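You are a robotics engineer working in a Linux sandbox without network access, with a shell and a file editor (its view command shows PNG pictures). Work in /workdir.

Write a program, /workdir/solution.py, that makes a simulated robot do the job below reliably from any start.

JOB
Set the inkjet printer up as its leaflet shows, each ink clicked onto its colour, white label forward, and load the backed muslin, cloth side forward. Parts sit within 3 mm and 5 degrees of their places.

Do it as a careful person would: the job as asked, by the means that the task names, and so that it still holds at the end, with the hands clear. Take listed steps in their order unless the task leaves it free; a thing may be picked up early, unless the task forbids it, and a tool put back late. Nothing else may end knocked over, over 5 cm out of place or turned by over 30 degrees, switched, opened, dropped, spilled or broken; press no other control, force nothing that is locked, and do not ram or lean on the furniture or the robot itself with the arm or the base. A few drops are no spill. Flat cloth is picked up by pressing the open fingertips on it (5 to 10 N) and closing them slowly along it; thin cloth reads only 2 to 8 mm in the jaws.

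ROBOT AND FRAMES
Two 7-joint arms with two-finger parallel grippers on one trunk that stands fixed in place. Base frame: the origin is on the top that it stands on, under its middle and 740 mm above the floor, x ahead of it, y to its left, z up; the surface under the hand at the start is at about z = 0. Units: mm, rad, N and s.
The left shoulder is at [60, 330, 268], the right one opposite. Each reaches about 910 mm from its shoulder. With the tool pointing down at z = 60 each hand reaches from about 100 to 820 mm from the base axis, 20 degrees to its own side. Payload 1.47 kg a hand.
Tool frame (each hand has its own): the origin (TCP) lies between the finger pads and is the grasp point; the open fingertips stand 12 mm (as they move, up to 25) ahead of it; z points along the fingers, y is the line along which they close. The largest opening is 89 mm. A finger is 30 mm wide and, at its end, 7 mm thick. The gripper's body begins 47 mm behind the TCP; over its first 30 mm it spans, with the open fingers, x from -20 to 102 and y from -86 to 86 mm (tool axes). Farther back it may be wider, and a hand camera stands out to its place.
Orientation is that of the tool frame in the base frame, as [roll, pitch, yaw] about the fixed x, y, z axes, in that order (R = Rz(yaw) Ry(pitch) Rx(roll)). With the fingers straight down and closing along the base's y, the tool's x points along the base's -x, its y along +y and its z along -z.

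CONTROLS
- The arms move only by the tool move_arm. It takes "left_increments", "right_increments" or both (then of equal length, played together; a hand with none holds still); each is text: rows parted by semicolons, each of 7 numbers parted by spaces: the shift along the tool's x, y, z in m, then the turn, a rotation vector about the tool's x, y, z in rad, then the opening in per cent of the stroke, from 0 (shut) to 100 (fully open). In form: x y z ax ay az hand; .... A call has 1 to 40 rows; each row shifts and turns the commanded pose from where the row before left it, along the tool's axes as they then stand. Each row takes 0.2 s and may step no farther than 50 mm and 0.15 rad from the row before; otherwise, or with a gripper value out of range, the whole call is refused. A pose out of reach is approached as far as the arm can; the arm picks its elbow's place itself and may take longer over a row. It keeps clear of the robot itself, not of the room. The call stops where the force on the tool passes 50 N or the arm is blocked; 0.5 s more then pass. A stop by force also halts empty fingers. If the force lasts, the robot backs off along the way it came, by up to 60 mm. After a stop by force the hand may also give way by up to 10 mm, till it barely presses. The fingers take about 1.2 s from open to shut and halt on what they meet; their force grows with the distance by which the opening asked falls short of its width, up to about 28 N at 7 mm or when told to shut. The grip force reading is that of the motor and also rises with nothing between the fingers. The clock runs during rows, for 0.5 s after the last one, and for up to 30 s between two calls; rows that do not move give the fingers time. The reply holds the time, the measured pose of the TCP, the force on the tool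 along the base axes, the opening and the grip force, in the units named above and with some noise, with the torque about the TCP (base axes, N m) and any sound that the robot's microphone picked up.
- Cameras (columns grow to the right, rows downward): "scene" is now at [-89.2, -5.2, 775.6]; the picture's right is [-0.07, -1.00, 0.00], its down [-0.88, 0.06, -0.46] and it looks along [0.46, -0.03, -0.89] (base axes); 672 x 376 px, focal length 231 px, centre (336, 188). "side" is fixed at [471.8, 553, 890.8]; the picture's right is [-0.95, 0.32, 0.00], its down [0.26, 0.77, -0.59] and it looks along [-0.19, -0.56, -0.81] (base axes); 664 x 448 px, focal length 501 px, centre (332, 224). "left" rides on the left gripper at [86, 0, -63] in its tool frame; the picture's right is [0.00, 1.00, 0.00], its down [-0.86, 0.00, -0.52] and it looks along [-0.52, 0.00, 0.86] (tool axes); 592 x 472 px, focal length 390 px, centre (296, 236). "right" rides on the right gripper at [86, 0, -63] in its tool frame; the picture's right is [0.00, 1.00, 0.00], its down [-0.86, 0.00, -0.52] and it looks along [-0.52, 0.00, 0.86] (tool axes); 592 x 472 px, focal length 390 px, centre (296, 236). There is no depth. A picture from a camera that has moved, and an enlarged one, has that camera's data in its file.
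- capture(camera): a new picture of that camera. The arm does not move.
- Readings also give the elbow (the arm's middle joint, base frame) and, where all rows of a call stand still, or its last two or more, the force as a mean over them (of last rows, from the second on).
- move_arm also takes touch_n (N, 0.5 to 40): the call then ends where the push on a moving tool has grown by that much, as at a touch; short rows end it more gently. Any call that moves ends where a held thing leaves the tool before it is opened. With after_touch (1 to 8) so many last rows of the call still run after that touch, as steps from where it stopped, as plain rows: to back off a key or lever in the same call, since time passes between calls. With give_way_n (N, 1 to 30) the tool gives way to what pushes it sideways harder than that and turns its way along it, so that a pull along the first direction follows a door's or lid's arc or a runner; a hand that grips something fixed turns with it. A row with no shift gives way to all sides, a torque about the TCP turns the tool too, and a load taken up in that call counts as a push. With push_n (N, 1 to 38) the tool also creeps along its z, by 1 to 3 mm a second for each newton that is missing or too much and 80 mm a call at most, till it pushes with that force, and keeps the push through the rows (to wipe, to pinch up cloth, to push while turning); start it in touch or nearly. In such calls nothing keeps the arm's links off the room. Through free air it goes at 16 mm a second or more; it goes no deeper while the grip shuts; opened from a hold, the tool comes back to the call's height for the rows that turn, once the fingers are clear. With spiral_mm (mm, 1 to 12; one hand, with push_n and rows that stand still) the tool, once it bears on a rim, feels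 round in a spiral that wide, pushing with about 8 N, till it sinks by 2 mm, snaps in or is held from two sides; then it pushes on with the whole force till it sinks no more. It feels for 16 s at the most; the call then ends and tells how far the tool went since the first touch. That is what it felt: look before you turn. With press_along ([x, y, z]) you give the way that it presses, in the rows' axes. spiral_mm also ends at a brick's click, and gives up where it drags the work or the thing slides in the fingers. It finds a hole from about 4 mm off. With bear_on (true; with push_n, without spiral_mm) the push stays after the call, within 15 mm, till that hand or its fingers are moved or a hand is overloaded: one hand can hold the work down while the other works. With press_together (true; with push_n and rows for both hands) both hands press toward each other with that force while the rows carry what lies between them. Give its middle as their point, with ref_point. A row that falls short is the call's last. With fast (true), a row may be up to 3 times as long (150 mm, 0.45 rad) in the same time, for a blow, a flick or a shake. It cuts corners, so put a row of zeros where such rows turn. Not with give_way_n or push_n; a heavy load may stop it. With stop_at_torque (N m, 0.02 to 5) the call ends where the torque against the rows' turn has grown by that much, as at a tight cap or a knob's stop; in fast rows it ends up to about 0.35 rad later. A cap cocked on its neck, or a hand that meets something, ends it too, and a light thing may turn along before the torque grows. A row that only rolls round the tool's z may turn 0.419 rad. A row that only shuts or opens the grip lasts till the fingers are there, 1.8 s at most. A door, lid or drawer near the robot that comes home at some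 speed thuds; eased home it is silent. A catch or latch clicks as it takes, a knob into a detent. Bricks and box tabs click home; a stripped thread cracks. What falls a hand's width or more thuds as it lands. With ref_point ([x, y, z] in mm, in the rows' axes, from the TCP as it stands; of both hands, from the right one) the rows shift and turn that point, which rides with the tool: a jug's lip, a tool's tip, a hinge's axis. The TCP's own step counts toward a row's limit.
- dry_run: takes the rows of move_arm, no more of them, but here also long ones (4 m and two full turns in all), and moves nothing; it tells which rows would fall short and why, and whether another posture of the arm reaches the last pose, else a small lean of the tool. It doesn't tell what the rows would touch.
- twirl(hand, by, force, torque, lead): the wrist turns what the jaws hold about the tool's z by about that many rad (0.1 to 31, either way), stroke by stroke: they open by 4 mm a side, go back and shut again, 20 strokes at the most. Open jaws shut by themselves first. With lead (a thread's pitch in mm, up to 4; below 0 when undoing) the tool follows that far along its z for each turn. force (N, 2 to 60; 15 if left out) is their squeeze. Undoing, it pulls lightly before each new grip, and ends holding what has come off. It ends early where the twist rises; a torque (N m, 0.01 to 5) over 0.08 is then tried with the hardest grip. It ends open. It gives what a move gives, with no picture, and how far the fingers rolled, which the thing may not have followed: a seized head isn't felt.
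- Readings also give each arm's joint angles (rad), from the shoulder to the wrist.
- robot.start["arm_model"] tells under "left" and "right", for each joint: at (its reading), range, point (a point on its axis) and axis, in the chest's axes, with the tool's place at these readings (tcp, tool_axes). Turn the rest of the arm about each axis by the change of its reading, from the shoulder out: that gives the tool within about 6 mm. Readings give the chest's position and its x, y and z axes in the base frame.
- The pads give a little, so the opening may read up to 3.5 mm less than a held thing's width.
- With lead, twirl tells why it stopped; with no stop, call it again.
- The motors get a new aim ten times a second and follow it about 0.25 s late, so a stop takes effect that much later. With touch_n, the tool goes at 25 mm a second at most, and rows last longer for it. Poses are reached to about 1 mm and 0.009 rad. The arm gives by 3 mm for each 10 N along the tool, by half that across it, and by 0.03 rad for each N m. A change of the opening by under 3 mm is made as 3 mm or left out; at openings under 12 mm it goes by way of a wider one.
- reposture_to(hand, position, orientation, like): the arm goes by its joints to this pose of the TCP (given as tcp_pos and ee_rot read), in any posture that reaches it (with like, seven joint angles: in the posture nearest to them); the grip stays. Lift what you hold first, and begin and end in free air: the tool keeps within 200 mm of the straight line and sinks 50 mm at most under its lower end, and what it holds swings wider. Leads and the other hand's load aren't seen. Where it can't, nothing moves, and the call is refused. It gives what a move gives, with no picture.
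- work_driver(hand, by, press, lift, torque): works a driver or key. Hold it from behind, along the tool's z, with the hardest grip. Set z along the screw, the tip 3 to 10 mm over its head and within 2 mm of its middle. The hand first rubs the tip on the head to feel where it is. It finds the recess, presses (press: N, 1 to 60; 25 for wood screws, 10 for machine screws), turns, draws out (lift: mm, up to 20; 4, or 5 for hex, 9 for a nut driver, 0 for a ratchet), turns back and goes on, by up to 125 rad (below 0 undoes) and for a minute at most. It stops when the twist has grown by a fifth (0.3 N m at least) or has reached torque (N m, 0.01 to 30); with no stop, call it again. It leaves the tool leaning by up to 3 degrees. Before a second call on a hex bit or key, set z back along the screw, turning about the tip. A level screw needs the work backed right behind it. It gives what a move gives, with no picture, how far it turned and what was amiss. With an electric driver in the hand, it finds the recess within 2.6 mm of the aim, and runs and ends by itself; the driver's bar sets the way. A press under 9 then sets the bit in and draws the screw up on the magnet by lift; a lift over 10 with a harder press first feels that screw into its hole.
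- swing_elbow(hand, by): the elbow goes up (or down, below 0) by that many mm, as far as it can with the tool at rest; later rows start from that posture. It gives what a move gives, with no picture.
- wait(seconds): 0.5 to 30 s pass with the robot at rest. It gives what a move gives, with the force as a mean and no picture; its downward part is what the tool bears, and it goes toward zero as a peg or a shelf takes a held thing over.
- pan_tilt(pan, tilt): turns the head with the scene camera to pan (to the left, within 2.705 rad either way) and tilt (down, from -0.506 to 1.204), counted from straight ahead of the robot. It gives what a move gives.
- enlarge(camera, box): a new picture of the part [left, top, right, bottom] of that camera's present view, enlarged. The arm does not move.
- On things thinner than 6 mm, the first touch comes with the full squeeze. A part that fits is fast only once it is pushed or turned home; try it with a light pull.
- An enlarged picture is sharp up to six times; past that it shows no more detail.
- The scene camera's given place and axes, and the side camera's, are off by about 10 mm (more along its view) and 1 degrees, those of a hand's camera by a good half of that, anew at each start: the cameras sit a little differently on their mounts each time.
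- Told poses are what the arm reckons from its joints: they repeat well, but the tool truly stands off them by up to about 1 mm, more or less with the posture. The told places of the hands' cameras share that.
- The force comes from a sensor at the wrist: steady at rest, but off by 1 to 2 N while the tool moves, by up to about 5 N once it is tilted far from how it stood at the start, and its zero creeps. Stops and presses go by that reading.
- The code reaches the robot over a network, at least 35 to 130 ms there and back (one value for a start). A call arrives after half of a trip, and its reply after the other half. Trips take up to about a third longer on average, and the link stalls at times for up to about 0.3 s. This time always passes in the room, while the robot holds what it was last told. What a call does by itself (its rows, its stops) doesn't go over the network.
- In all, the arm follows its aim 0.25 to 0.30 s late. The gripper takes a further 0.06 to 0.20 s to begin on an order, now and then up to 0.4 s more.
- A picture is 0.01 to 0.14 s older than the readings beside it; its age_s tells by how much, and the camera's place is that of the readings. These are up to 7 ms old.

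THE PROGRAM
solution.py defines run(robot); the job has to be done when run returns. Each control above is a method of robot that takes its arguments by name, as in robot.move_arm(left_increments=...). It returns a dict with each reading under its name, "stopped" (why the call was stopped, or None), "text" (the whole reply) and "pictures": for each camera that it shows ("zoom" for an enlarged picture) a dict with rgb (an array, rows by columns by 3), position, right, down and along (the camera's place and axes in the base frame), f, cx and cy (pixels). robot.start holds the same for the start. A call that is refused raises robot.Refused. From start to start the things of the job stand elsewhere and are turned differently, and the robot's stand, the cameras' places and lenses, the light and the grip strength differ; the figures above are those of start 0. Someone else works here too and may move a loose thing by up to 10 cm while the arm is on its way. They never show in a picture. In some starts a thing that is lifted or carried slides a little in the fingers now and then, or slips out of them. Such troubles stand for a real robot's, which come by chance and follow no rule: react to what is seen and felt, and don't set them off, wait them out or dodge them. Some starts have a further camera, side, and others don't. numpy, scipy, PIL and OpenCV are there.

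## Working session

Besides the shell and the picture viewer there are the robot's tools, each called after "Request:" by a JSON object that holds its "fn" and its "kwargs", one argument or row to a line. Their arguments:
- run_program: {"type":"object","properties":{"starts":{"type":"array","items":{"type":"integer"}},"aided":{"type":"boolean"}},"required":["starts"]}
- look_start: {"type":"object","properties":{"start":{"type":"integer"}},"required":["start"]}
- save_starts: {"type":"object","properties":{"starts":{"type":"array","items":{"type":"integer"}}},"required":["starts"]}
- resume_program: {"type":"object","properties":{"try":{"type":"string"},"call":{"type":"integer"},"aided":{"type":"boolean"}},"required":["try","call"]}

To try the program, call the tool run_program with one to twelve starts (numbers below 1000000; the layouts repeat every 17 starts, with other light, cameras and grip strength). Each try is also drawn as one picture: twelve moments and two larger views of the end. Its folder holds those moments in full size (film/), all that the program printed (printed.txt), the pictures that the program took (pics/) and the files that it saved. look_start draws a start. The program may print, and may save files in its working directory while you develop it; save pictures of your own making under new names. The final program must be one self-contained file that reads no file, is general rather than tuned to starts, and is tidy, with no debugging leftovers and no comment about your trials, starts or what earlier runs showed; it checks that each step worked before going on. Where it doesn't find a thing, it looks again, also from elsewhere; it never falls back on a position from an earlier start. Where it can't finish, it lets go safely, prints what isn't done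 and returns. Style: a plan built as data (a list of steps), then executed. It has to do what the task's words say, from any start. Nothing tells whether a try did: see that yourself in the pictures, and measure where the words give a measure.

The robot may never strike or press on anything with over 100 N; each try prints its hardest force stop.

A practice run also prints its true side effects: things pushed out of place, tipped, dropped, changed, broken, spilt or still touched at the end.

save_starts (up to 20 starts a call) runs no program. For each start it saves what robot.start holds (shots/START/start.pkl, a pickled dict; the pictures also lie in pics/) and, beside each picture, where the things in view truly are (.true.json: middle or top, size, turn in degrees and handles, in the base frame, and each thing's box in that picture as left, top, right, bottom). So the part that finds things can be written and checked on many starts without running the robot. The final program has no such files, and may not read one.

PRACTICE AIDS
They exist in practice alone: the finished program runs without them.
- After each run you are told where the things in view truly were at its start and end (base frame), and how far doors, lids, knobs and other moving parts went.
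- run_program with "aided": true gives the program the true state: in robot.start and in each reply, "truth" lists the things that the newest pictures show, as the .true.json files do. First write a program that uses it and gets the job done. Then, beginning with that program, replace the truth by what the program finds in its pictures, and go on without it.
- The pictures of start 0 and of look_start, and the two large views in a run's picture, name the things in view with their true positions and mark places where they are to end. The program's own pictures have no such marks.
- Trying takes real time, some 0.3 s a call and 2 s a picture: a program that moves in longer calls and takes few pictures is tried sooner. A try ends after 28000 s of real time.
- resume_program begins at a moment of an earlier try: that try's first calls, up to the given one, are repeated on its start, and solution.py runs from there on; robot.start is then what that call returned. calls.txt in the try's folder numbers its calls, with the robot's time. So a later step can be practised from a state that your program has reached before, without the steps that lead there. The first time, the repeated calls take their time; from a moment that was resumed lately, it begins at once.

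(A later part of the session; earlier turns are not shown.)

```bash
cd /workdir && cat src/p8*
```

```text
# ---------------------------------------------------------------- the plan

INKS = {'black': (0.2, 0.2, 0.21), 'grey': (0.58, 0.6, 0.64), 'blue': (0.2, 0.66, 0.95),
        'pink': (0.88, 0.3, 0.62), 'yellow': (1.02, 0.9, 0.15), 'red': (0.82, 0.27, 0.19)}


@dataclass(eq=False)
class Step:
    """One thing to put in its seat. Steps with the same number in the leaflet may come in any order."""
    number: int
    name: str
    shape: Shape
    seat: tuple
    depth: float
    host: Shape = PRINTER
    ends: tuple = EITHER_END[:1]
    drop: float = 0.3
    play: tuple = (1.0, 1.0)
    slack: float = 4.0
    second_eye: bool = False
    ink: str = None
    lean: np.ndarray = None
    tolerance: tuple = (2.8, 4.5)


PLAN = [
    Step(2, 'feed roller', ROLLER, (0, 22, 66), depth=14),
    Step(3, 'waste pad', PAD, (72, -36, 56), depth=20, ends=EITHER_END),
    Step(4, 'print head', HEAD, (-35, -36, 48), depth=12),
    *[Step(5, f'{ink} ink', CARTRIDGE, (x, 0, 14), depth=17, host=HEAD, drop=11, play=(1, 1.5), slack=1.5, ink=ink)
      for ink, x in zip(INKS, SLOTS)],
    Step(6, 'cover', COVER, (0, -17, 100.5), depth=4, ends=EITHER_END, play=(0.5, 0.5), slack=1.2, second_eye=True),
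    Step(7, 'sheet support', SUPPORT, (0, 84, 121), depth=27, ends=EITHER_END, play=(2, 2), second_eye=True),
    Step(8, 'muslin sheet', SHEET, (0, 64, 124), depth=45, drop=1.0, play=(2, 1.5), second_eye=True,
         lean=shift(0, 1.3, -74) @ turn('x', -0.6) @ shift(z=74), tolerance=(4.5, 2.25)),
]


# ---------------------------------------------------------------- the job

class Blocked(Trouble):
    """No grip fits a thing where it lies."""


@dataclass
class Move:
    hand: Hand
    grip: Grip
    goal: np.ndarray
    cost: float

    @classmethod
    def cheapest(cls, hand, grips, goals, costs):
        """A list of the best move in a table of costs by goal and grip; empty if none can be made."""
        goal, grip = np.unravel_index(costs.argmin(), costs.shape)
        return [cls(hand, grips[grip], goals[goal], costs.min())] if np.isfinite(costs.min()) else []


def mismatch(tint, ink):
    """How unlike an ink's colour a tint is, allowing for some glare."""
    if tint is None:
        return 0.6
    return min(np.linalg.norm(np.log((tint + 0.1) / ((np.array(INKS[ink]) + glare) / (1 + glare) + 0.1))) + glare / 2
               for glare in (0, 0.1, 0.2, 0.35))


class Job:
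    def __init__(self, robot):
        self.scene = Scene([Thing('ink cartridge' if step.ink else step.name, step.shape) for step in PLAN])
        self.hands = {name: Hand(robot, name, self.scene) for name in HANDS}
        self.hands['left'].other, self.hands['right'].other = self.hands['right'], self.hands['left']
        self.observer = Observer(self.scene, self.hands)
        self.undone, self.failed_tools, self.pressed = list(PLAN), [], set()

    @property
    def loose(self):
        return [thing for thing in self.scene.things if thing.seat is None]

    def host(self, step):
        return next(thing for thing in (self.scene.printer, *self.scene.things) if thing.shape is step.host)

    def seats(self, step):
        return [self.host(step).pose @ shift(*step.seat) @ end for end in step.ends]

    def _match(self, step):
        things = [thing for thing in self.loose if thing.shape is step.shape]
        if not step.ink:
            return things[0]
        inks = [other.ink for other in self.undone if other.ink]
        _, order = linear_sum_assignment([[mismatch(thing.tint, ink) for thing in things] for ink in inks])
        return things[order[inks.index(step.ink)]]

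    def choose(self, step):
        """The thing for a step, after a close look at every loose thing whose place is in doubt."""
        for thing in self.loose:
            if not thing.inspected:
                with contextlib.suppress(Trouble):
                    self.observer.locate(thing)
                thing.inspected = True
        if self._match(step).pose is None:
            self.observer.locate(self._match(step))
        thing = self._match(step)
        if thing.pose is None:
            raise Lost(f'the {step.name} was not found')
        return thing

    def _costs(self, hand, thing, poses, grips, margin=APPROACH):
        """The cost of each grip (columns) on the thing at each pose (rows)."""
        tools = (np.reshape(poses, (-1, 1, 4, 4)) @ np.array([grip.pose for grip in grips])).reshape(-1, 4, 4)
        obstacles = self.scene.solids([thing]) + hand.other.arm.column
        costs = hand.costs(tools, list(grips) * len(poses), margin, obstacles)
        for name, failed in self.failed_tools:
            costs += 4 * (np.abs(tools - failed) < [0.1, 0.1, 0.1, 5]).all((1, 2)) * (name == hand.name)
        return costs.reshape(len(poses), len(grips))

    def _rests(self, hand, thing, sides):
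        """The poses in which a thing may be stood on free spots, with each of the sides up."""
        return [shift(*place) @ shift(z=thing.shape.height(side)) @ turn('z', yaw) @ side
                for place in self.scene.free_places(thing, hand.arm.foot) for side in sides for yaw in range(0, 360, 30)]

    def plan_seating(self, thing, step):
        """The best move of a thing straight into its seat; None if there is none."""
        goals, grips, moves = [shift(z=step.drop) @ seat for seat in self.seats(step)], thing.shape.seating_grips, []
        for hand in self.hands.values():
            costs = self._costs(hand, thing, [thing.pose], grips) + self._costs(hand, thing, goals, grips, RELEASE)
            moves += Move.cheapest(hand, grips, goals, costs)
        return min(moves, key=lambda move: move.cost, default=None)

    def plan_regrasp(self, thing):
        """The first of the cheapest chain of moves between free spots that leaves a thing ready to be seated."""
        shape = thing.shape
        grips = [*shape.seating_grips, *shape.other_grips]
        for hand in self.observer.hands_for(thing.pose[:3, 3]):
            picks = self._costs(hand, thing, [thing.pose], grips)
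            for sides in (shape.sides[:1], shape.sides) if np.isfinite(picks).any() else ():
                rests = [rest for rest in self._rests(hand, thing, sides) if max(apart(rest, thing.pose)) > 20]
                if not rests:
                    break
                costs = self._costs(hand, thing, rests, grips) + 1
                ahead = costs[:, :len(shape.seating_grips)].min(1, keepdims=True)
                for _ in range(2):
                    ahead = np.minimum(ahead, (costs + (costs + ahead).min(0)).min(1, keepdims=True))
                for move in Move.cheapest(hand, grips, rests, picks + costs + ahead):
                    return move
        return None

    def plan_drag(self, thing):
        """A slide of a thing under the shut fingertips, to where a grip fits it; None if there is none."""
        top = shift(*thing.pose[:2, 3], carry(thing.pose, thing.shape.corners)[:, 2].max() + 3)
        grips = [Grip(inverse(thing.pose) @ top @ turn('z', yaw) @ turn('y', 180 + lean) @ shift(15 * np.sign(lean), 0, -tip_reach(0)), 0)
                 for yaw in range(0, 360, 15) for lean in (-45, -30, -15, 0, 15, 30)]
        obstacles = self.scene.solids([thing]) + sum((hand.arm.column for hand in self.hands.values()), NOTHING)
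        raised, goals = shift(z=1.5) @ thing.pose, []
        for angle, length in itertools.product(np.radians(range(0, 360, 30)), (30, 60)):
            path = [shift(*share * length * np.array([math.cos(angle), math.sin(angle)])) for share in (0, 0.2, 0.5, 1)]
            room = thing.shape.solid.at(np.array(path) @ raised).clearance(obstacles)
            if room.min() > min(room[0], 1) - 0.2 and room[-1] > 1:
                goals.append(path[-1] @ thing.pose)
        if not goals or thing.shape.height(thing.pose) > 12:
            return None
        ahead = np.min([self._costs(hand, thing, goals, thing.shape.other_grips) for hand in self.hands.values()], (0, 2))
        moves = [move for hand in self.hands.values() for move in Move.cheapest(
            hand, grips, goals, self._costs(hand, thing, [thing.pose], grips) + self._costs(hand, thing, goals, grips) + ahead[:, None])]
        return min(moves, key=lambda move: move.cost, default=None)

    def approach(self, thing, move):
        """Hover over a thing, see that it is still there, and come down to the grip, feeling for anything in the way."""
        hand, grip, shape = move.hand, move.grip, thing.outline
        hand.other.park()
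        hand.open_to(grip.opening(APPROACH))
        self.failed_tools.append((hand.name, thing.pose @ grip.pose))
        hand.hover(thing.pose @ grip.pose)
        pictures, bodies = [hand.snap()], self.scene.bodies([thing])
        pose = fit(shape, thing.pose, pictures, bodies, (1.5, 1.5, 0.1, 1e-3, 1e-3, 0.02), reaches=(3, 1.5, 1))
        score = agreement(shape, pose, pictures, bodies)
        note('hover', thing, pose, score, pictures[0], hand.name, hand.pose[:3, 2])
        thing.inspected = thing.clicked = False
        if score < 0.35 or apart(pose, thing.pose)[0] > 3.5:
            raise Trouble(f'the {thing.name} is no longer where it was')
        thing.pose, goal = pose, pose @ grip.pose
        hand.align(shift(z=HOVER) @ goal)
        if not hand.can_glide(goal):
            raise Trouble(f'the {hand.name} arm cannot come down to the {thing.name}')
        hand.feel_to(goal, step=3.0)
        if apart(hand.pose, goal)[0] > 2.5:
            hand.rise()
            for other in self.loose:
                other.inspected = False
            raise Trouble(f'the fingers met something on their way to the {thing.name}')

    def pick(self, thing, move):
        self.approach(thing, move)
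        taken = move.hand.take(thing, move.grip)
        if taken:
            self.failed_tools.pop()
        move.hand.rise()
        if not taken:
            raise Trouble(f'the fingers missed the {thing.name}')

    def drag(self, thing, move):
        """Bear lightly on a thing with the shut fingertips and slide it along."""
        hand = move.hand
        self.approach(thing, move)
        hand.open_to(0)
        if hand.feel_to(shift(z=-8) @ hand.pose, 4.0, 1.0):
            hand.feel_to(shift(*(move.goal - thing.pose)[:2, 3], -3.5) @ hand.pose, 25.0, 3.0)
            note('drag', hand.reading[hand.name + '_contact_force'])
            thing.pose = move.goal
        hand.rise()

    def check_hold(self, hand, pictures):
        """See how the thing lies in the fingers, where it may have slid and turned."""
        thing, bodies, fits = hand.held, self.scene.bodies([hand.held]), []
        shape = replace(thing.outline, spacing=thing.shape.spacing / 2, say=6)
        for x, z, angle in itertools.product((0, -3.5, 3.5, -7, 7), (0, -3.5, 3.5, 7), (0, -8, 8)):
            guess = hand.pose @ shift(x, 0, z + 15) @ turn('y', angle) @ shift(z=-15) @ hand.hold
            pose = fit(shape, guess, pictures, bodies, (3, 1, 3, 0.002, 0.06, 0.002), hand.pose, (2.5, 1.5, 1))
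            fits.append((agreement(shape, pose, pictures, bodies, 0.3) - 0.007 * sum(apart(pose, thing.pose)), pose))
        score, pose = max(fits, key=lambda pair: pair[0])
        note('hold', thing, pose, score, *pictures, untwist(inverse(hand.pose @ hand.hold) @ pose))
        if score > 0.25:
            thing.pose, hand.hold = pose, inverse(hand.pose) @ pose

    def check_seats(self, picture):
        """Bring the poses of the printer and of what sits in it into line with the camera that guides a part in."""
        printer = self.scene.printer
        for thing, spread in [(printer, 1.5)] + [(thing, 0.3) for thing in self.scene.things if thing.seat is not None]:
            if thing is not printer:
                thing.pose = printer.pose @ thing.seat
            if thing.shape in (PRINTER, HEAD):
                bodies = self.scene.bodies([thing])
                pose = fit(thing.shape, thing.pose, [picture], bodies, (spread, spread, 1e-3, 1e-5, 1e-5, spread / 200),
                           reaches=(2 * spread + 0.5, 1.5, 1))
                score = agreement(thing.shape, pose, [picture], bodies)
                note('host', thing, pose, score, picture, untwist(inverse(thing.pose) @ pose))
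                if score > SEEN:
                    thing.pose = pose

    def second_look(self, hand):
        """A picture of what a hand holds from the other hand, placed by where it shows the printer."""
        pose, printer = hand.held.pose, self.scene.printer
        broad = pose[:3, np.ptp(hand.held.shape.corners, axis=0).argmin()]
        outline, screens = carry(pose, hand.held.shape.corners), hand.boxes() + self.scene.bodies([hand.held])
        picture = hand.other.look(pose[:3, 3] - [0, 0, 30], 330, (40, 55, 70), lambda eye: 2 * abs(unit(eye - pose[:3, 3]) @ broad)
                                  - 4 * screens.hide(outline, eye).mean())
        hand.other.park()
        if not picture:
            return []
        bodies = self.scene.bodies([printer])
        shown = fit(PRINTER, printer.pose, [picture], bodies, (2, 2, 0.7, 0.002, 0.002, 0.006), reaches=(3.5, 2, 1.5, 1))
        score = agreement(PRINTER, shown, [picture], bodies)
        note('second', printer, shown, score, picture, untwist(inverse(printer.pose) @ shown))
        if score > SEEN:
            picture.told = printer.pose @ inverse(shown) @ picture.told
        return [picture]

    def set_down(self, hand, goal, anyhow=False):
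        """Stand the held thing on a free spot, or anyhow on whatever it meets there, and let go of it."""
        hand.hover(goal @ inverse(hand.hold))
        self.check_hold(hand, [hand.snap()])
        tool = goal @ inverse(hand.hold)
        hand.align(shift(z=HOVER) @ tool)
        if not hand.feel_to(shift(z=8) @ tool, step=4.0):
            hand.feel_to(shift(z=-1) @ tool, 4.0, 1.0)
        note('down', hand.held, hand.held.pose, hand.pose[2, 3] - tool[2, 3])
        if hand.pose[2, 3] - tool[2, 3] > 5 and not anyhow:
            hand.rise()
            raise Trouble('the spot was not free')
        hand.let_go()
        hand.rise()

    def insert(self, hand, step, end):
        """Lower the held thing into its seat. Where it lands on a rim, feel beside that, then look again."""
        def tool(offset=(0, 0), lean=np.eye(4)):
            beside = shift(*np.multiply(offset, step.play), step.drop)
            return self.host(step).pose @ shift(*step.seat) @ beside @ lean @ end @ inverse(hand.hold)

        def look():
            picture = hand.snap()
            self.check_seats(picture)
            self.check_hold(hand, [picture] + (self.second_look(hand) if step.second_eye else []))

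        def probe(offset):
            hand.align(shift(z=clear) @ tool(offset))
            hand.feel_to(tool(offset), 4.0, 1.0)
            note('insert', offset, hand.pose[2, 3] - tool()[2, 3], untwist(inverse(self.seats(step)[0]) @ hand.held.pose), hand.reading[hand.name + '_contact_force'])
            return hand.pose[2, 3] - tool()[2, 3]

        clear = step.depth - step.drop + 4
        hand.hover(tool())
        look()
        hand.align(shift(z=HOVER) @ tool())
        if hand.feel_to(shift(z=clear + 3) @ tool(), step=4.0):
            hand.rise()
            raise Trouble(f'something is in the way of the {step.name}')
        for attempt in range(3):
            if attempt or not step.second_eye:
                look()
            untried, heights, best = list(itertools.product(range(-2, 3), repeat=2)), {}, (0, 0)
            while len(heights) < 5 + 4 * attempt and heights.get(best, math.inf) > step.slack:
                offset = min(untried, key=lambda offset: math.dist(offset, best) + 0.01 * abs(offset[1]))
                untried.remove(offset)
                heights[offset] = probe(offset)
                best = offset if heights[offset] < heights[best] - 1 or heights[offset] <= step.slack else best
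            if step.ink and heights[best] < 3.5:
                if best != offset:
                    probe(best)
                hand.feel_to(shift(z=-15) @ hand.pose, 32.0, 1.0)
                heights[best] = hand.pose[2, 3] - tool()[2, 3] + step.slack + 1
                note('wedge', hand.pose[2, 3] - tool()[2, 3], hand.reading[hand.name + '_contact_force'], hand.reading['stopped'])
            if heights[best] <= step.slack:
                if step.lean is not None:
                    hand.align(shift(z=3) @ tool(best, step.lean))
                    hand.feel_to(shift(z=-2.5) @ tool(best, step.lean), 3.0, 1.0)
                    note('lean', untwist(inverse(self.seats(step)[0]) @ hand.held.pose), hand.reading[hand.name + '_contact_force'], hand.reading['stopped'])
                hand.let_go()
                hand.rise()
                return
            hand.glide(shift(z=clear + 3) @ tool(best), 5.0)
        hand.rise()
        raise Trouble(f'the {step.name} does not go into its seat')

    def click(self, hand, thing, step):
        """Press a cartridge home with the shut fingertips, and feel how high it then stands."""
        seat = self.seats(step)[0]
        grips = pinch((0, 0, 20), 'x', 0)
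        top = seat @ grips[self._costs(hand, thing, [shift(z=4) @ seat], grips).argmin()].pose
        if apart(hand.pose, top)[1] > 20 or apart(hand.pose, top)[0] > 100:
            hand.other.park()
            hand.hover(top)
        hand.open_to(0)
        hand.align(shift(z=22) @ top)
        for presses in range(3):
            hand.feel_to(shift(z=-4) @ top, 4.0, 1.0)
            height = hand.pose[2, 3] - top[2, 3]
            note('top', height, hand.reading[hand.name + '_contact_force'])
            if presses == 2 or not 2.2 < height < 14.5:
                break
            hand.stay(6, push_n=38, give_way_n=1)
            note('push', hand.pose[2, 3] - top[2, 3], hand.reading[hand.name + '_contact_force'])
            hand.glide(shift(z=14) @ top)
        hand.rise()
        thing.pose, thing.inspected, thing.clicked = shift(z=max(height, 0)) @ seat, False, abs(height) < 2.2

    def misplacement(self, thing, step):
        """How far a thing is from its seat: across, upward and in degrees."""
        seat = min(self.seats(step), key=lambda seat: apart(seat, thing.pose)[1])
        offset = thing.pose[:3, 3] - seat[:3, 3]
        return np.linalg.norm(offset[:2]), offset[2], apart(seat, thing.pose)[1]

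    def free(self, thing):
        """Slide a thing that no grip fits into the open, or else move its nearest loose neighbour away."""
        move = self.plan_drag(thing)
        if move:
            return self.drag(thing, move)
        others = [other for other in self.loose if other is not thing and other.pose is not None]
        for other in sorted(others, key=lambda other: thing.solid.clearance(other.solid, 80)):
            move = thing.solid.clearance(other.solid, 80) < 60 and self.plan_regrasp(other)
            if move:
                self.pick(other, move)
                return self.set_down(move.hand, move.goal)
        thing.inspected = False
        raise Trouble(f'no grip fits the {thing.name} where it lies')

    def advance(self, step):
        """Bring a step nearer its end by one move; tell whether its thing is seen to sit in its seat."""
        thing = self.choose(step)
        across, upward, degrees = self.misplacement(thing, step)
        note('advance', step.name, thing.tint, across, upward, degrees)
        if across < step.tolerance[0] and degrees < step.tolerance[1] and thing.oriented:
            if thing.clicked or (upward < 2.8 and not step.ink):
                seat = min(self.seats(step), key=lambda seat: apart(seat, thing.pose)[1])
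                thing.seat = inverse(self.scene.printer.pose) @ seat
                return True
            if step.ink and upward < 15 and step not in self.pressed:
                self.pressed.add(step)
                self.click(self.observer.hands_for(thing.pose[:3, 3])[0], thing, step)
                return False
        self.pressed.discard(step)
        space = Boxes(step.shape.solid.frames @ shift(z=20), step.shape.solid.halves + [0, 0, 20]).at(self.seats(step)[0])
        intruders = [other for other in self.loose if other is not thing and other.pose is not None and other.solid.clearance(space) < 1]
        thing = intruders[0] if intruders else thing
        move = thing.oriented and not intruders and self.plan_seating(thing, step)
        if move:
            thing.former = [thing.pose, move.goal]
            self.pick(thing, move)
            end = step.ends[np.argmin([apart(seat, move.goal)[1] for seat in self.seats(step)])]
            self.insert(move.hand, step, end)
            if step.ink:
                self.click(move.hand, thing, step)
            return False
        move = self.plan_regrasp(thing)
        if not move:
            raise Blocked(thing)
        thing.former = [thing.pose, move.goal]
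        self.pick(thing, move)
        self.set_down(move.hand, move.goal)
        return False

    def put_away(self):
        """Set down whatever a hand still holds, where it came from or else on a free spot."""
        for hand in (hand for hand in self.hands.values() if hand.held):
            thing, grip = hand.held, Grip(inverse(hand.hold), hand.grip.width)
            goals = self._rests(hand, thing, [levelled(thing.pose) * [1, 1, 1, 0] + np.diag([0, 0, 0, 1])])
            goals = [goals[k] for k in np.argsort(self._costs(hand, thing, goals, [grip], RELEASE)[:, 0])[:2]]
            for attempt, goal in enumerate([hand.source, *goals, hand.source]):
                if hand.held:
                    with contextlib.suppress(Trouble):
                        self.set_down(hand, goal, anyhow=attempt > 1)

    def work_through(self, steps):
        """Do steps of one number, putting off those whose things lie wedged between others."""
        moves, blocked = dict.fromkeys(steps, 0), 0
        while steps:
            step = steps[0]
            moves[step] += 1
            if moves[step] > 14:
                raise Trouble(f'the {step.name} could not be put in its seat')
            try:
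                try:
                    if self.advance(step):
                        self.undone.remove(steps.pop(0))
                    blocked = 0
                except Blocked as block:
                    blocked += 1
                    if blocked < len(steps):
                        steps.append(steps.pop(0))
                    else:
                        self.free(*block.args)
            except Trouble as trouble:
                print(f'{step.name}: {trouble}')
                moves[step] += 5 * isinstance(trouble, Lost)
                self.withdraw()
                if any(hand.held for hand in self.hands.values()):
                    raise

    def withdraw(self):
        """Empty both hands and take them out of the way."""
        self.put_away()
        for hand in 2 * list(self.hands.values()):
            with contextlib.suppress(Trouble):
                hand.park()


def run(robot):
    job = Job(robot)
    try:
        job.observer.explore()
        for _, steps in itertools.groupby(PLAN, key=lambda step: step.number):
            job.work_through(list(steps))
    except Trouble as trouble:
        print(f'Stopped: {trouble}')
    job.withdraw()
    print('Not done: ' + ', '.join(step.name for step in job.undone) if job.undone else 'All steps are done.')
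```

```bash
cd /workdir && cat src/p1* src/p2* src/p3*
```

```text
"""Set up the inkjet printer as its leaflet shows, and load the backed muslin.

Every thing is known by its shape alone. The hand cameras find the shapes, a planner picks grasps
and resting places that fit between them, and each step of PLAN is checked by touch and by sight.
Lengths are in mm; a pose is a 4 x 4 matrix in the base frame unless its name says otherwise.
"""
import contextlib
import itertools
import math
from dataclasses import dataclass, field, replace

import cv2
import numpy as np
from scipy.optimize import linear_sum_assignment
from scipy.spatial.transform import Rotation


class Trouble(Exception):
    """A move or a step did not go as planned."""


# ---------------------------------------------------------------- geometry

def shift(x=0.0, y=0.0, z=0.0):
    result = np.eye(4)
    result[:3, 3] = x, y, z
    return result


def twist(motion):
    """The pose given by a shift and a rotation vector."""
    result = shift(*motion[:3])
    result[:3, :3] = cv2.Rodrigues(np.array(motion[3:], float))[0]
    return result


def untwist(pose):
    return np.r_[pose[:3, 3], Rotation.from_matrix(pose[:3, :3]).as_rotvec()]


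def turn(axis, degrees):
    return twist(np.eye(6)[3 + 'xyz'.index(axis)] * math.radians(degrees))


def inverse(pose):
    return np.linalg.inv(pose)


def carry(pose, points):
    return np.asarray(points, float) @ pose[:3, :3].T + pose[:3, 3]


def apart(first, second):
    """The distance and the angle in degrees between two poses."""
    motion = untwist(inverse(first) @ second)
    return np.linalg.norm(motion[:3]), math.degrees(np.linalg.norm(motion[3:]))


def unit(vectors):
    return vectors / np.maximum(np.linalg.norm(vectors, axis=-1, keepdims=True), 1e-9)


def dot(first, second):
    return (first * second).sum(-1)


class Boxes:
    """A set of boxes, given by their frames and half sizes. Frames may have leading batch axes."""

    def __init__(self, frames, halves):
        self.frames, self.halves = frames, halves

    @classmethod
    def spanning(cls, *spans):
        """Boxes along the axes, each given as (x0, x1, y0, y1, z0, z1)."""
        spans = np.array(spans, float).reshape(-1, 3, 2)
        frames = np.tile(np.eye(4), (len(spans), 1, 1))
        frames[:, :3, 3] = spans.mean(2)
        return cls(frames, np.abs(spans[..., 1] - spans[..., 0]) / 2)

    def __add__(self, other):
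        return Boxes(np.concatenate([self.frames, other.frames], -3), np.r_[self.halves, other.halves])

    def at(self, poses):
        return Boxes(poses[..., None, :, :] @ self.frames, self.halves)

    def grown(self, by):
        return Boxes(self.frames, self.halves + by)

    def _bounds(self):
        frames = self.frames.reshape(-1, 4, 4)
        halves = np.broadcast_to(self.halves, self.frames.shape[:-2] + (3,)).reshape(-1, 3)
        return frames, halves, dot(np.abs(frames[:, :3, :3]), halves[:, None])

    def clearance(self, other, enough=40.0):
        """The least gap to the other boxes for each batch entry; below zero where they overlap."""
        (fa, ha, reach_a), (fb, hb, reach_b) = self._bounds(), other._bounds()
        close = np.ones((len(fa), len(fb)), bool)
        for k in range(3):
            close &= np.abs(fa[:, k, 3, None] - fb[:, k, 3]) < reach_a[:, k, None] + reach_b[:, k] + enough
        a, b = np.nonzero(close)
        ha, hb = ha[a], hb[b]
        relative = inverse(fa)[a] @ fb[b]
        r, t = relative[:, :3, :3], relative[:, :3, 3]
        size = np.abs(r)
        own_faces = np.abs(t) - ha - dot(size, hb[:, None])
        other_faces = np.abs((t[..., None] * r).sum(1)) - hb - (size * ha[..., None]).sum(1)
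        i, j = [1, 2, 0], [2, 0, 1]
        crossed = (np.abs(t[:, j, None] * r[:, i] - t[:, i, None] * r[:, j])
                   - ha[:, i, None] * size[:, j] - ha[:, j, None] * size[:, i]
                   - hb[:, None, i] * size[:, :, j] - hb[:, None, j] * size[:, :, i])
        crossed /= np.sqrt(np.maximum(1 - r ** 2, 0.01))
        crossed[size > 0.99] = -np.inf
        gaps = np.full(len(fa), enough, float)
        np.minimum.at(gaps, a, np.c_[own_faces, other_faces, crossed.reshape(-1, 9)].max(1))
        return gaps.reshape(self.frames.shape[:-2]).min(-1, initial=enough)

    def hide(self, points, eye):
        """Which of the points cannot be seen from the eye."""
        if not len(points):
            return np.zeros(0, bool)
        middle = points.mean(0)
        spread = np.linalg.norm(points - middle, axis=1).max()
        offsets, ray = self.frames[:, :3, 3] - middle, eye - middle
        nearest = np.clip(offsets @ ray / (ray @ ray), 0, 1)[:, None] * ray
        near = np.linalg.norm(offsets - nearest, axis=1) < spread + np.linalg.norm(self.halves, axis=1)
        frames, halves = self.frames[near], self.halves[near, None] - 0.25
        start = (points - frames[:, None, :3, 3]) @ frames[:, :3, :3]
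        way = (eye - points) @ frames[:, :3, :3] + 1e-9
        first, second = (-halves - start) / way, (halves - start) / way
        enters, leaves = np.minimum(first, second).max(2), np.maximum(first, second).min(2)
        return ((enters < leaves) & (leaves > 0) & (enters < 1)).any(0)


NOTHING = Boxes.spanning()


# ---------------------------------------------------------------- arms

HANDS = ('right', 'left')
FULL_GAP = 88.8
DOWN = turn('y', 180)


def tip_reach(gap):
    """How far the fingertips stand ahead of the tool's origin; they swing on 55 mm links."""
    return math.sqrt(55 ** 2 - (gap / 2 - 8.94) ** 2) - 30.04


def finger_boxes(gap):
    tip, half = tip_reach(gap), gap / 2
    return Boxes.spanning(*[span for s in (-1, 1) for span in (
        (-15, 15, s * half, s * (half + 7), tip - 40, tip),
        (-8, 8, s * (half + 7), s * (half + 13), tip - 40, tip - 10))])


def palm_boxes(gap):
    """The knuckles, the gripper's body and its camera."""
    tip, half = tip_reach(gap), gap / 2
    wide = max(55, min(half + 50, 86))
    knuckles = [(-10, 10, s * half, s * (half + out), tip - 55, tip - back) for s in (-1, 1) for out, back in ((17, 40), (28, 46))]
    return Boxes.spanning(*knuckles,
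                          (-10, 10, -wide, wide, -75, tip - 55), (-28, 28, -54, 54, -80, -47),
                          (-39, 39, -54, 54, -150, -80), (-59, -39, -19, 19, -126, -84), (30, 112, -24, 24, -100, -58))


class Arm:
    """The kinematics of one arm, for many postures at once."""

    def __init__(self, start, hand):
        model, chest = start['arm_model'][hand], np.array(start['chest position'])
        self.known = np.array(model['at'])
        self.low, self.high = np.array(model['range']).T + [[0.04], [-0.04]]
        self.points, self.axes = np.array(model['point']) + chest, unit(np.array(model['axis']))
        self.tool = shift(*(chest + model['tcp']))
        self.tool[:3, :3] = Rotation.from_matrix(np.array(model['tool_axes']).T).as_matrix()
        self.crosses = np.cross(np.eye(3), self.axes[:, None])
        self.foot = self.points[0] * [1, 1, 0]
        self.column = Boxes.spanning((-63, 63, -40, 40, 0, 300), (-40, 40, -63, 63, 0, 300), (-53, 53, -53, 53, 0, 300)
                                     ).at(shift(*self.foot))
        self.links = [self._link(*link) for link in ((1, 1, 2, 65), (3, 3, 4, 58), (5, 5, 6, 42))]

    def _link(self, joint, begin, end, radius):
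        along = self.points[end] - self.points[begin]
        frame = shift(*(self.points[begin] + along / 2))
        across = unit(np.cross(self.axes[joint], along))
        frame[:3, :3] = np.c_[across, np.cross(unit(along), across), unit(along)]
        return joint, frame, [radius, radius, np.linalg.norm(along) / 2 + 0.7 * radius]

    def chain(self, joints):
        """How each link is displaced from the model's posture."""
        angles = (joints - self.known)[..., None, None]
        spins = np.eye(3) + np.sin(angles) * self.crosses + (1 - np.cos(angles)) * (self.crosses @ self.crosses)
        links = np.tile(np.eye(4), (len(joints), 7, 1, 1))
        links[..., :3, :3] = spins
        links[..., :3, 3] = self.points - dot(spins, self.points[:, None])
        for k in range(1, 7):
            links[:, k] = links[:, k - 1] @ links[:, k]
        return links

    def tool_poses(self, joints):
        return self.chain(joints)[:, 6] @ self.tool

    def link_boxes(self, joints, first=0):
        chain, links = self.chain(joints), self.links[first:]
        return Boxes(np.stack([chain[:, joint] @ frame for joint, frame, _ in links], 1),
                     np.array([halves for _, _, halves in links]))

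    def _guess(self, goals):
        place = goals[:, :3, 3] - 247 * goals[:, :3, 2] - self.foot
        joints = np.tile([0, -0.4, 0, 2.3, 0, 1.25, 0], (len(goals), 1))
        joints[:, 0] = self.axes[0, 2] * np.arctan2(place[:, 1], place[:, 0])
        relative = self.tool_poses(joints)[:, :3, :3].transpose(0, 2, 1) @ goals[:, :3, :3]
        roll = np.arctan2(relative[:, 1, 0] - relative[:, 0, 1], relative[:, 0, 0] + relative[:, 1, 1])
        joints[:, 6] = roll * np.sign(self.axes[6] @ self.tool[:3, 2])
        return joints

    def _follow(self, goals, joints, roll='limited'):
        """The postures for the tool poses that lie next to the given ones, and which were reached.

        The last joint is limited to its range, may go round freely, or is held.
        """
        joints = np.array(joints, float)
        low, high = self.low.copy(), self.high.copy()
        if roll == 'free':
            low[6], high[6] = -9, 9
        errors, busy = np.zeros(len(goals)), np.arange(len(goals))
        for step in range(30):
            if not len(busy):
                break
            chain = self.chain(joints[busy])
            tool, goal = chain[:, 6] @ self.tool, goals[busy]
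            axes = dot(chain[..., :3, :3], self.axes[:, None])
            pivots = dot(chain[..., :3, :3], self.points[:, None]) + chain[..., :3, 3]
            jacobian = np.concatenate([np.cross(axes, tool[:, None, :3, 3] - pivots) / 300, axes], 2)
            jacobian[:, 6] *= roll != 'held'
            error = np.c_[(goal - tool)[:, :3, 3] / 300, np.cross(tool[:, :3, :3], goal[:, :3, :3], axis=1).sum(2) / 2]
            errors[busy] = np.abs(goal - tool)[:, :3].max(1).dot([1, 1, 1, 1 / 300])
            pull = joints[busy] * [0, 0, -0.5, 0, 0, 0, 0] * (step < 12 and roll != 'held')
            rest = error - (jacobian * pull[..., None]).sum(1)
            normal = jacobian.transpose(0, 2, 1) @ jacobian + 1e-3 * np.eye(6)
            change = pull + (jacobian @ np.linalg.solve(normal, rest[..., None]))[..., 0]
            largest = np.abs(change).max(1)
            joints[busy] = np.clip(joints[busy] + change / np.maximum(1, largest / 0.4)[:, None], low, high)
            busy = busy[largest > 3e-4]
        joints[:, 6] = (joints[:, 6] + math.pi) % (2 * math.pi) - math.pi
        return joints, errors < 4e-3

    def solve(self, goals, near=None):
        """Elbow-up postures for the tool poses, and which were reached. The elbow swings to spare the last joint."""
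        if near is None:
            joints, reached = self._follow(goals, self._guess(goals), 'free')
        else:
            joints, reached = self._follow(goals, near)
        limit = self.high[6] - 0.05
        over = np.abs(joints[:, 6]) > limit
        joints[:, 6] = np.clip(joints[:, 6], -limit, limit)
        joints[over], reached[over] = self._follow(goals[over], joints[over], 'held')
        return joints, reached

    def strain(self, joints):
        """How awkward the postures are: near a limit, twisted, or with the wrist stretched straight."""
        slack = np.minimum(joints - self.low, self.high - joints)
        return (4 * np.maximum(0, 0.3 - slack).sum(1) + 0.5 * np.abs(joints[:, 2]) + 0.2 * np.abs(joints[:, 4])
                + 3 * np.maximum(0, 0.5 - joints[:, 5]) + 2 * np.maximum(0, 0.6 - joints[:, 3]))


# ---------------------------------------------------------------- shapes

def frame_lines(x0, x1, y0, y1, z, inset=0.0):
    """The four sides of a level rectangle, each stopping short of the corners by the inset."""
    return [((x0 + inset, y, z), (x1 - inset, y, z)) for y in (y0, y1)] + \
           [((x, y0 + inset, z), (x, y1 - inset, z)) for x in (x0, x1)]


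def box_lines(x0, x1, y0, y1, z0, z1):
    return frame_lines(x0, x1, y0, y1, z0) + frame_lines(x0, x1, y0, y1, z1) + \
        [((x, y, z0), (x, y, z1)) for x in (x0, x1) for y in (y0, y1)]


def walls(inner, outer, z0, z1):
    """The four boxes between two level rectangles, each given as (x0, x1, y0, y1)."""
    return [(outer[0], inner[0], *outer[2:], z0, z1), (inner[1], outer[1], *outer[2:], z0, z1),
            (*outer[:2], outer[2], inner[2], z0, z1), (*outer[:2], inner[3], outer[3], z0, z1)]


def centred(x, y, half_x, half_y):
    return x - half_x, x + half_x, y - half_y, y + half_y


def patch(x0, x1, y0, y1, z0, z1):
    """Sample points spread over a flat piece of surface."""
    axes = [np.linspace(a, b, 1 if a == b else 4) for a, b in ((x0, x1), (y0, y1), (z0, z1))]
    return np.array(list(itertools.product(*axes)))


@dataclass(eq=False)
class Grip:
    """The tool's pose in a thing's axes, and how wide the thing is there."""
    pose: np.ndarray
    width: float

    def opening(self, margin):
        return max(self.width + margin, 14)


def pinch(tip, across, width, leans=(0,)):
    """The grips with the fingertips at a point, closing along an axis and leaning about it."""
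    frame = shift(*tip) @ {'x': turn('z', 90), 'y': np.eye(4), 'z': turn('x', 90)}[across]
    return [Grip(frame @ turn('y', 180 + lean) @ turn('z', flip) @ shift(z=-tip_reach(width)), width)
            for lean in leans for flip in (0, 180)]


def box_grips(halves, axes):
    """Grips on a box from all round, with the fingertips stopping short of its far sides."""
    grips = []
    for across, lean in itertools.product(axes, range(0, 360, 15)):
        side, _, ahead = pinch((0, 0, 0), across, 0, [lean])[0].pose[:3, :3].T.round(6)
        tip = np.sign(ahead) * np.minimum(8 * np.abs(ahead), np.array(halves) - 2.5 - 15 * np.abs(side))
        grips += pinch(tip, across, 2 * halves['xyz'.index(across)], [lean])
    return grips


@dataclass(eq=False)
class Shape:
    """A kind of thing, in its own axes.

    spans are the boxes that it fills, and lines and rods the edges that a camera sees of it. It can lie
    in any of the rests. Its outline is alike in all the ways; each of the marks tells those apart by two
    patches and the colour weights in which the first exceeds the second. It is put in its place with one
    of the seating grips, and may be stood on any of its sides with those or the other grips. Edges are
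    sampled at the spacing, and none counts for more than say samples.
    """
    spans: list
    lines: list
    rods: list = ()
    rests: list = (np.eye(4),)
    ways: list = (np.eye(4),)
    marks: list = ()
    seating_grips: list = ()
    other_grips: list = ()
    sides: list = (np.eye(4),)
    leans: list = ()
    period: int = 180
    spacing: float = 3.0
    say: int = 1000
    outline_depth: float = 13.0
    on_tray: tuple = ()
    mistakes: list = (np.eye(4),)

    def __post_init__(self):
        self.solid = Boxes.spanning(*self.spans)
        self.corners = np.array([corner for span in self.spans
                                 for corner in itertools.product(span[0:2], span[2:4], span[4:6])], float)
        self.radius = np.linalg.norm(self.corners, axis=1).max()

    def height(self, pose):
        """How far above its lowest point the thing's origin is."""
        return -(self.corners @ pose[2, :3]).min()

    def edges(self, eye):
        """Points along the edges as seen from the eye, their directions and the line that each lies on."""
        lines = list(self.lines)
        facing = unit(eye * [0, 1, 1])
        across = np.cross([1, 0, 0], facing)
        for x0, x1, radius, ends in self.rods:
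            lines += [((x0, 0, 0) + s * radius * across, (x1, 0, 0) + s * radius * across) for s in (-1, 1)]
            arc = radius * np.array([math.cos(a) * facing + math.sin(a) * across for a in (-0.9, -0.3, 0.3, 0.9)])
            lines += [((x, 0, 0) + a, (x, 0, 0) + b) for x in ends for a, b in zip(arc, arc[1:])]
        begin, end = np.array(lines, float).transpose(1, 0, 2)
        counts = np.maximum(1, np.round(np.linalg.norm(end - begin, axis=1) / self.spacing)).astype(int)
        owner = np.repeat(np.arange(len(lines)), counts)
        share = np.concatenate([(np.arange(n) + 1) / (n + 1) for n in counts])[:, None]
        return begin[owner] + share * (end - begin)[owner], unit(end - begin)[owner], owner


EITHER_END = (np.eye(4), turn('z', 180))
ALL_SIDES = [turn('y', angle) for angle in (0, 90, -90, 180)] + [turn('x', 90), turn('x', -90)]
BRIGHTER, WARMER, GREENER = np.array([1, 1, 1]) / 3, np.array([1, 0, -1]), np.array([-1, 2, -1])
SLOTS = (-45, -27, -9, 9, 27, 45)
CAVITY, RECESS = (-109.7, 109.7, -81.8, 47.6), (-114, 114, -86, 52)
CARRIAGE, SOCKET = centred(-35, -36, 59.2, 28.3), centred(72, -36, 21.7, 26.7)
SHEET_SLOT, SUPPORT_SLOT = centred(0, 64, 56.4, 4.1), centred(0, 84, 47.7, 4.4)
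BEARING = ((15.2, 2.3, 74), (22, 5, 62), (28.8, 2.3, 74))
TRAY_FLOOR = 6

PRINTER = Shape(
    spans=walls(RECESS, (-145, 145, -97.5, 55), 0, 95) + walls(CAVITY, RECESS, 0, 91) + [(*CAVITY, 0, 34)]
    + walls(SHEET_SLOT, (-145, 145, 54, 75), 0, 95) + [(*SHEET_SLOT, 0, 50)]
    + walls(SUPPORT_SLOT, (-145, 145, 74, 97.5), 0, 95) + [(*SUPPORT_SLOT, 0, 68)]
    + walls(centred(-35, -36, 56, 25), CARRIAGE, 34, 49) + walls(centred(72, -36, 18.5, 23.5), SOCKET, 34, 54)
    + [(*centred(x, y, 3.1, half), 34, top) for x in (-82, 82) for y, half, top in BEARING] + [(-110, 110, -6, 0, 42, 48)],
    lines=frame_lines(-145, 145, -97.5, 97.5, 95, 18) + frame_lines(*RECESS, 95) + frame_lines(*CAVITY, 91)
    + frame_lines(*SHEET_SLOT, 95) + frame_lines(*SUPPORT_SLOT, 95)
    + frame_lines(*CARRIAGE, 49) + frame_lines(*SOCKET, 54),
    period=360, spacing=6)

TRAY = Shape(
    spans=[(-125, 125, -140, 140, 0, TRAY_FLOOR)] + walls((-121, 121, -136, 136), (-125, 125, -140, 140), 0, 8.5),
    lines=frame_lines(-125.3, 125.3, -140.3, 140.3, 8.5) + frame_lines(-125.3, 125.3, -140.3, 140.3, 0)
    + frame_lines(-120.7, 120.7, -135.7, 135.7, 8.5),
    spacing=12, outline_depth=3, mistakes=[shift(x, y) for x in (0, -5, 5) for y in (0, -5, 5)])

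ROLLER = Shape(
    spans=[(-106, 106, -2.8, 2.8, -2.8, 2.8), (-102, -94, -8, 8, -8, 8)]
    + [(x - 12, x + 12, -6.3, 6.3, -6.3, 6.3) for x in (-42, 0, 42)],
    lines=[],
    rods=[(x - 12, x + 12, 9, (x - 12, x + 12)) for x in (-42, 0, 42)]
    + [(-92, -56, 4, ()), (-28, -14, 4, ()), (14, 28, 4, ()), (56, 106, 4, (106,)), (-102, -94, 11.5, (-102, -94))],
    ways=EITHER_END, marks=[(patch(-100, -96, -3, 3, 9, 9), patch(96, 100, -1, 1, 3, 3), WARMER)],
    seating_grips=pinch((0, 0, -6.5), 'y', 17.6),
    other_grips=[grip for x in (-42, 0, 42) for grip in pinch((x, 0, -1.5), 'y', 17.6, (-20, 20))],
    period=360, outline_depth=16, on_tray=(0, 105, 22),
    mistakes=[shift(x) @ end for x in (0, -42, 42) for end in EITHER_END])

PAD = Shape(
    spans=[(-18, 18, -23, 23, -22, 22)],
    lines=box_lines(-17.85, 17.85, -22.85, 22.85, -22, 21.9)
    + [((-12, y + side, 22.2), (12, y + side, 22.2)) for y in range(-14, 15, 7) for side in (-2.05, 2.05)],
    rests=[np.eye(4), turn('y', 90)],
    ways=[turn('x', angle) for angle in range(0, 360, 90)],
    marks=[(patch(-9, 9, -14, 7, 22.3, 22.3), patch(-9, 9, -10.5, 10.5, 22.3, 22.3), BRIGHTER)],
    seating_grips=pinch((0, 0, 4), 'x', 36) + pinch((0, 0, 4), 'y', 46) + pinch((0, 0, 7), 'x', 36, (-15, 15)),
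    other_grips=box_grips((18, 23, 22), 'xyz'), sides=ALL_SIDES)

HEAD = Shape(
    spans=walls((-53.5, 53.5, -22.5, 22.5), (-55.5, 55.5, -24.5, 24.5), -11, 10.5)
    + [(-55.5, 55.5, -24.5, 24.5, -11, -6)] + [(x + 7.5, x + 10.5, -22, 22, -11, 6.6) for x in SLOTS[:-1]],
    lines=box_lines(-55.5, 55.5, -24.5, 24.5, -11, 10.5)
    + [((x + side, -20, 6.6), (x + side, 20, 6.6)) for x in SLOTS[:-1] for side in (7.5, 10.5)],
    ways=EITHER_END,
    marks=[(patch(x - 3, x + 3, -14, 0, -5.5, -5.5), patch(-x - 3, -x + 3, -14, 0, -5.5, -5.5), WARMER) for x in SLOTS[3:]],
    seating_grips=[grip for x in (0, -18, 18) for grip in pinch((x, 0, 2.8), 'y', 49)],
    other_grips=box_grips((55.5, 24.5, 10.5), 'yz'), sides=ALL_SIDES,
    mistakes=[shift(x) for x in (0, -18, 18)])

LABEL, BESIDE_LABEL = patch(-3.5, 3.5, -14, -8.5, 20.3, 20.3), patch(-3.5, 3.5, -3, 3, 20.3, 20.3)
CARTRIDGE = Shape(
    spans=[(-7, 7, -21, 21, -20, 20)],
    lines=box_lines(-7, 7, -21, 21, -20, 20),
    rests=[np.eye(4), turn('y', 90)],
    ways=[turn('x', angle) @ end for angle in range(0, 360, 90) for end in EITHER_END],
    marks=[(LABEL, BESIDE_LABEL, BRIGHTER)],
    seating_grips=pinch((0, 0, 12), 'x', 14),
    other_grips=box_grips((7, 21, 20), 'xyz'), sides=ALL_SIDES)
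LABELLED_CARTRIDGE = replace(CARTRIDGE, lines=frame_lines(-5.5, 5.5, -19, -5.9, 20.3) + [
    (begin, end) for begin, end in box_lines(-7, 7, -20.87, 20.87, -19.87, 19.87) if end[1] > 0 or begin[2] < 0])

COVER = Shape(
    spans=[(-113.7, 113.7, -68.6, 68.6, -9.5, -6.5), (-28, 28, -7, 7, -7, 9.5)],
    lines=frame_lines(-113.7, 113.7, -68.6, 68.6, -7) + frame_lines(-28, 28, -6, 6, 8.5, 3),
    seating_grips=pinch((0, 0, -3.5), 'y', 14) + pinch((0, 0, -1), 'y', 14, (-12, 12)) + pinch((0, 0, 1), 'y', 14, (-20, 20)),
    spacing=5, on_tray=(0, -58, 15.5), mistakes=[shift(x, y) for x in (0, -6, 6) for y in (0, -6, 6)])

SUPPORT = Shape(
    spans=[(-60, 60, -1.8, 1.8, -22.5, 52.5), (-45, 45, -1.8, 1.8, -52.5, -22.5)],
    lines=[((s * x0, y, z0), (s * x1, y, z1)) for y in (-1.8, 1.8) for s in (-1, 1) for x0, z0, x1, z1 in (
        (0, 52.5, 46, 52.5), (60, -22, 60, 38))],
    rests=(), sides=(), seating_grips=pinch((0, 0, 34), 'y', 3.6) + pinch((42, 0, 36), 'y', 3.6, (30, 45)) + pinch((-42, 0, 36), 'y', 3.6, (-30, -45)),
    spacing=4, on_tray=(0, 105, 58.5))

SHEET = Shape(
    spans=[(-52.5, 52.5, -0.65, 0.65, -74, 74)],
    lines=[((-52.5, 0, 74), (52.5, 0, 74))] + [((x, 0, -44), (x, 0, 74)) for x in (-52.5, 52.5)],
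    ways=EITHER_END, marks=[(patch(-40, 40, -1, -1, 45, 66), patch(-40, 40, 1, 1, 45, 66), 5 * GREENER)],
    leans=[shift(z=-74) @ turn('x', angle) @ shift(z=74) for angle in (0, -2, 2, -4, 4)], rests=(), sides=(), seating_grips=pinch((0, 0, 57), 'y', 1.3),
    spacing=5, on_tray=(0, 55, 80))
```

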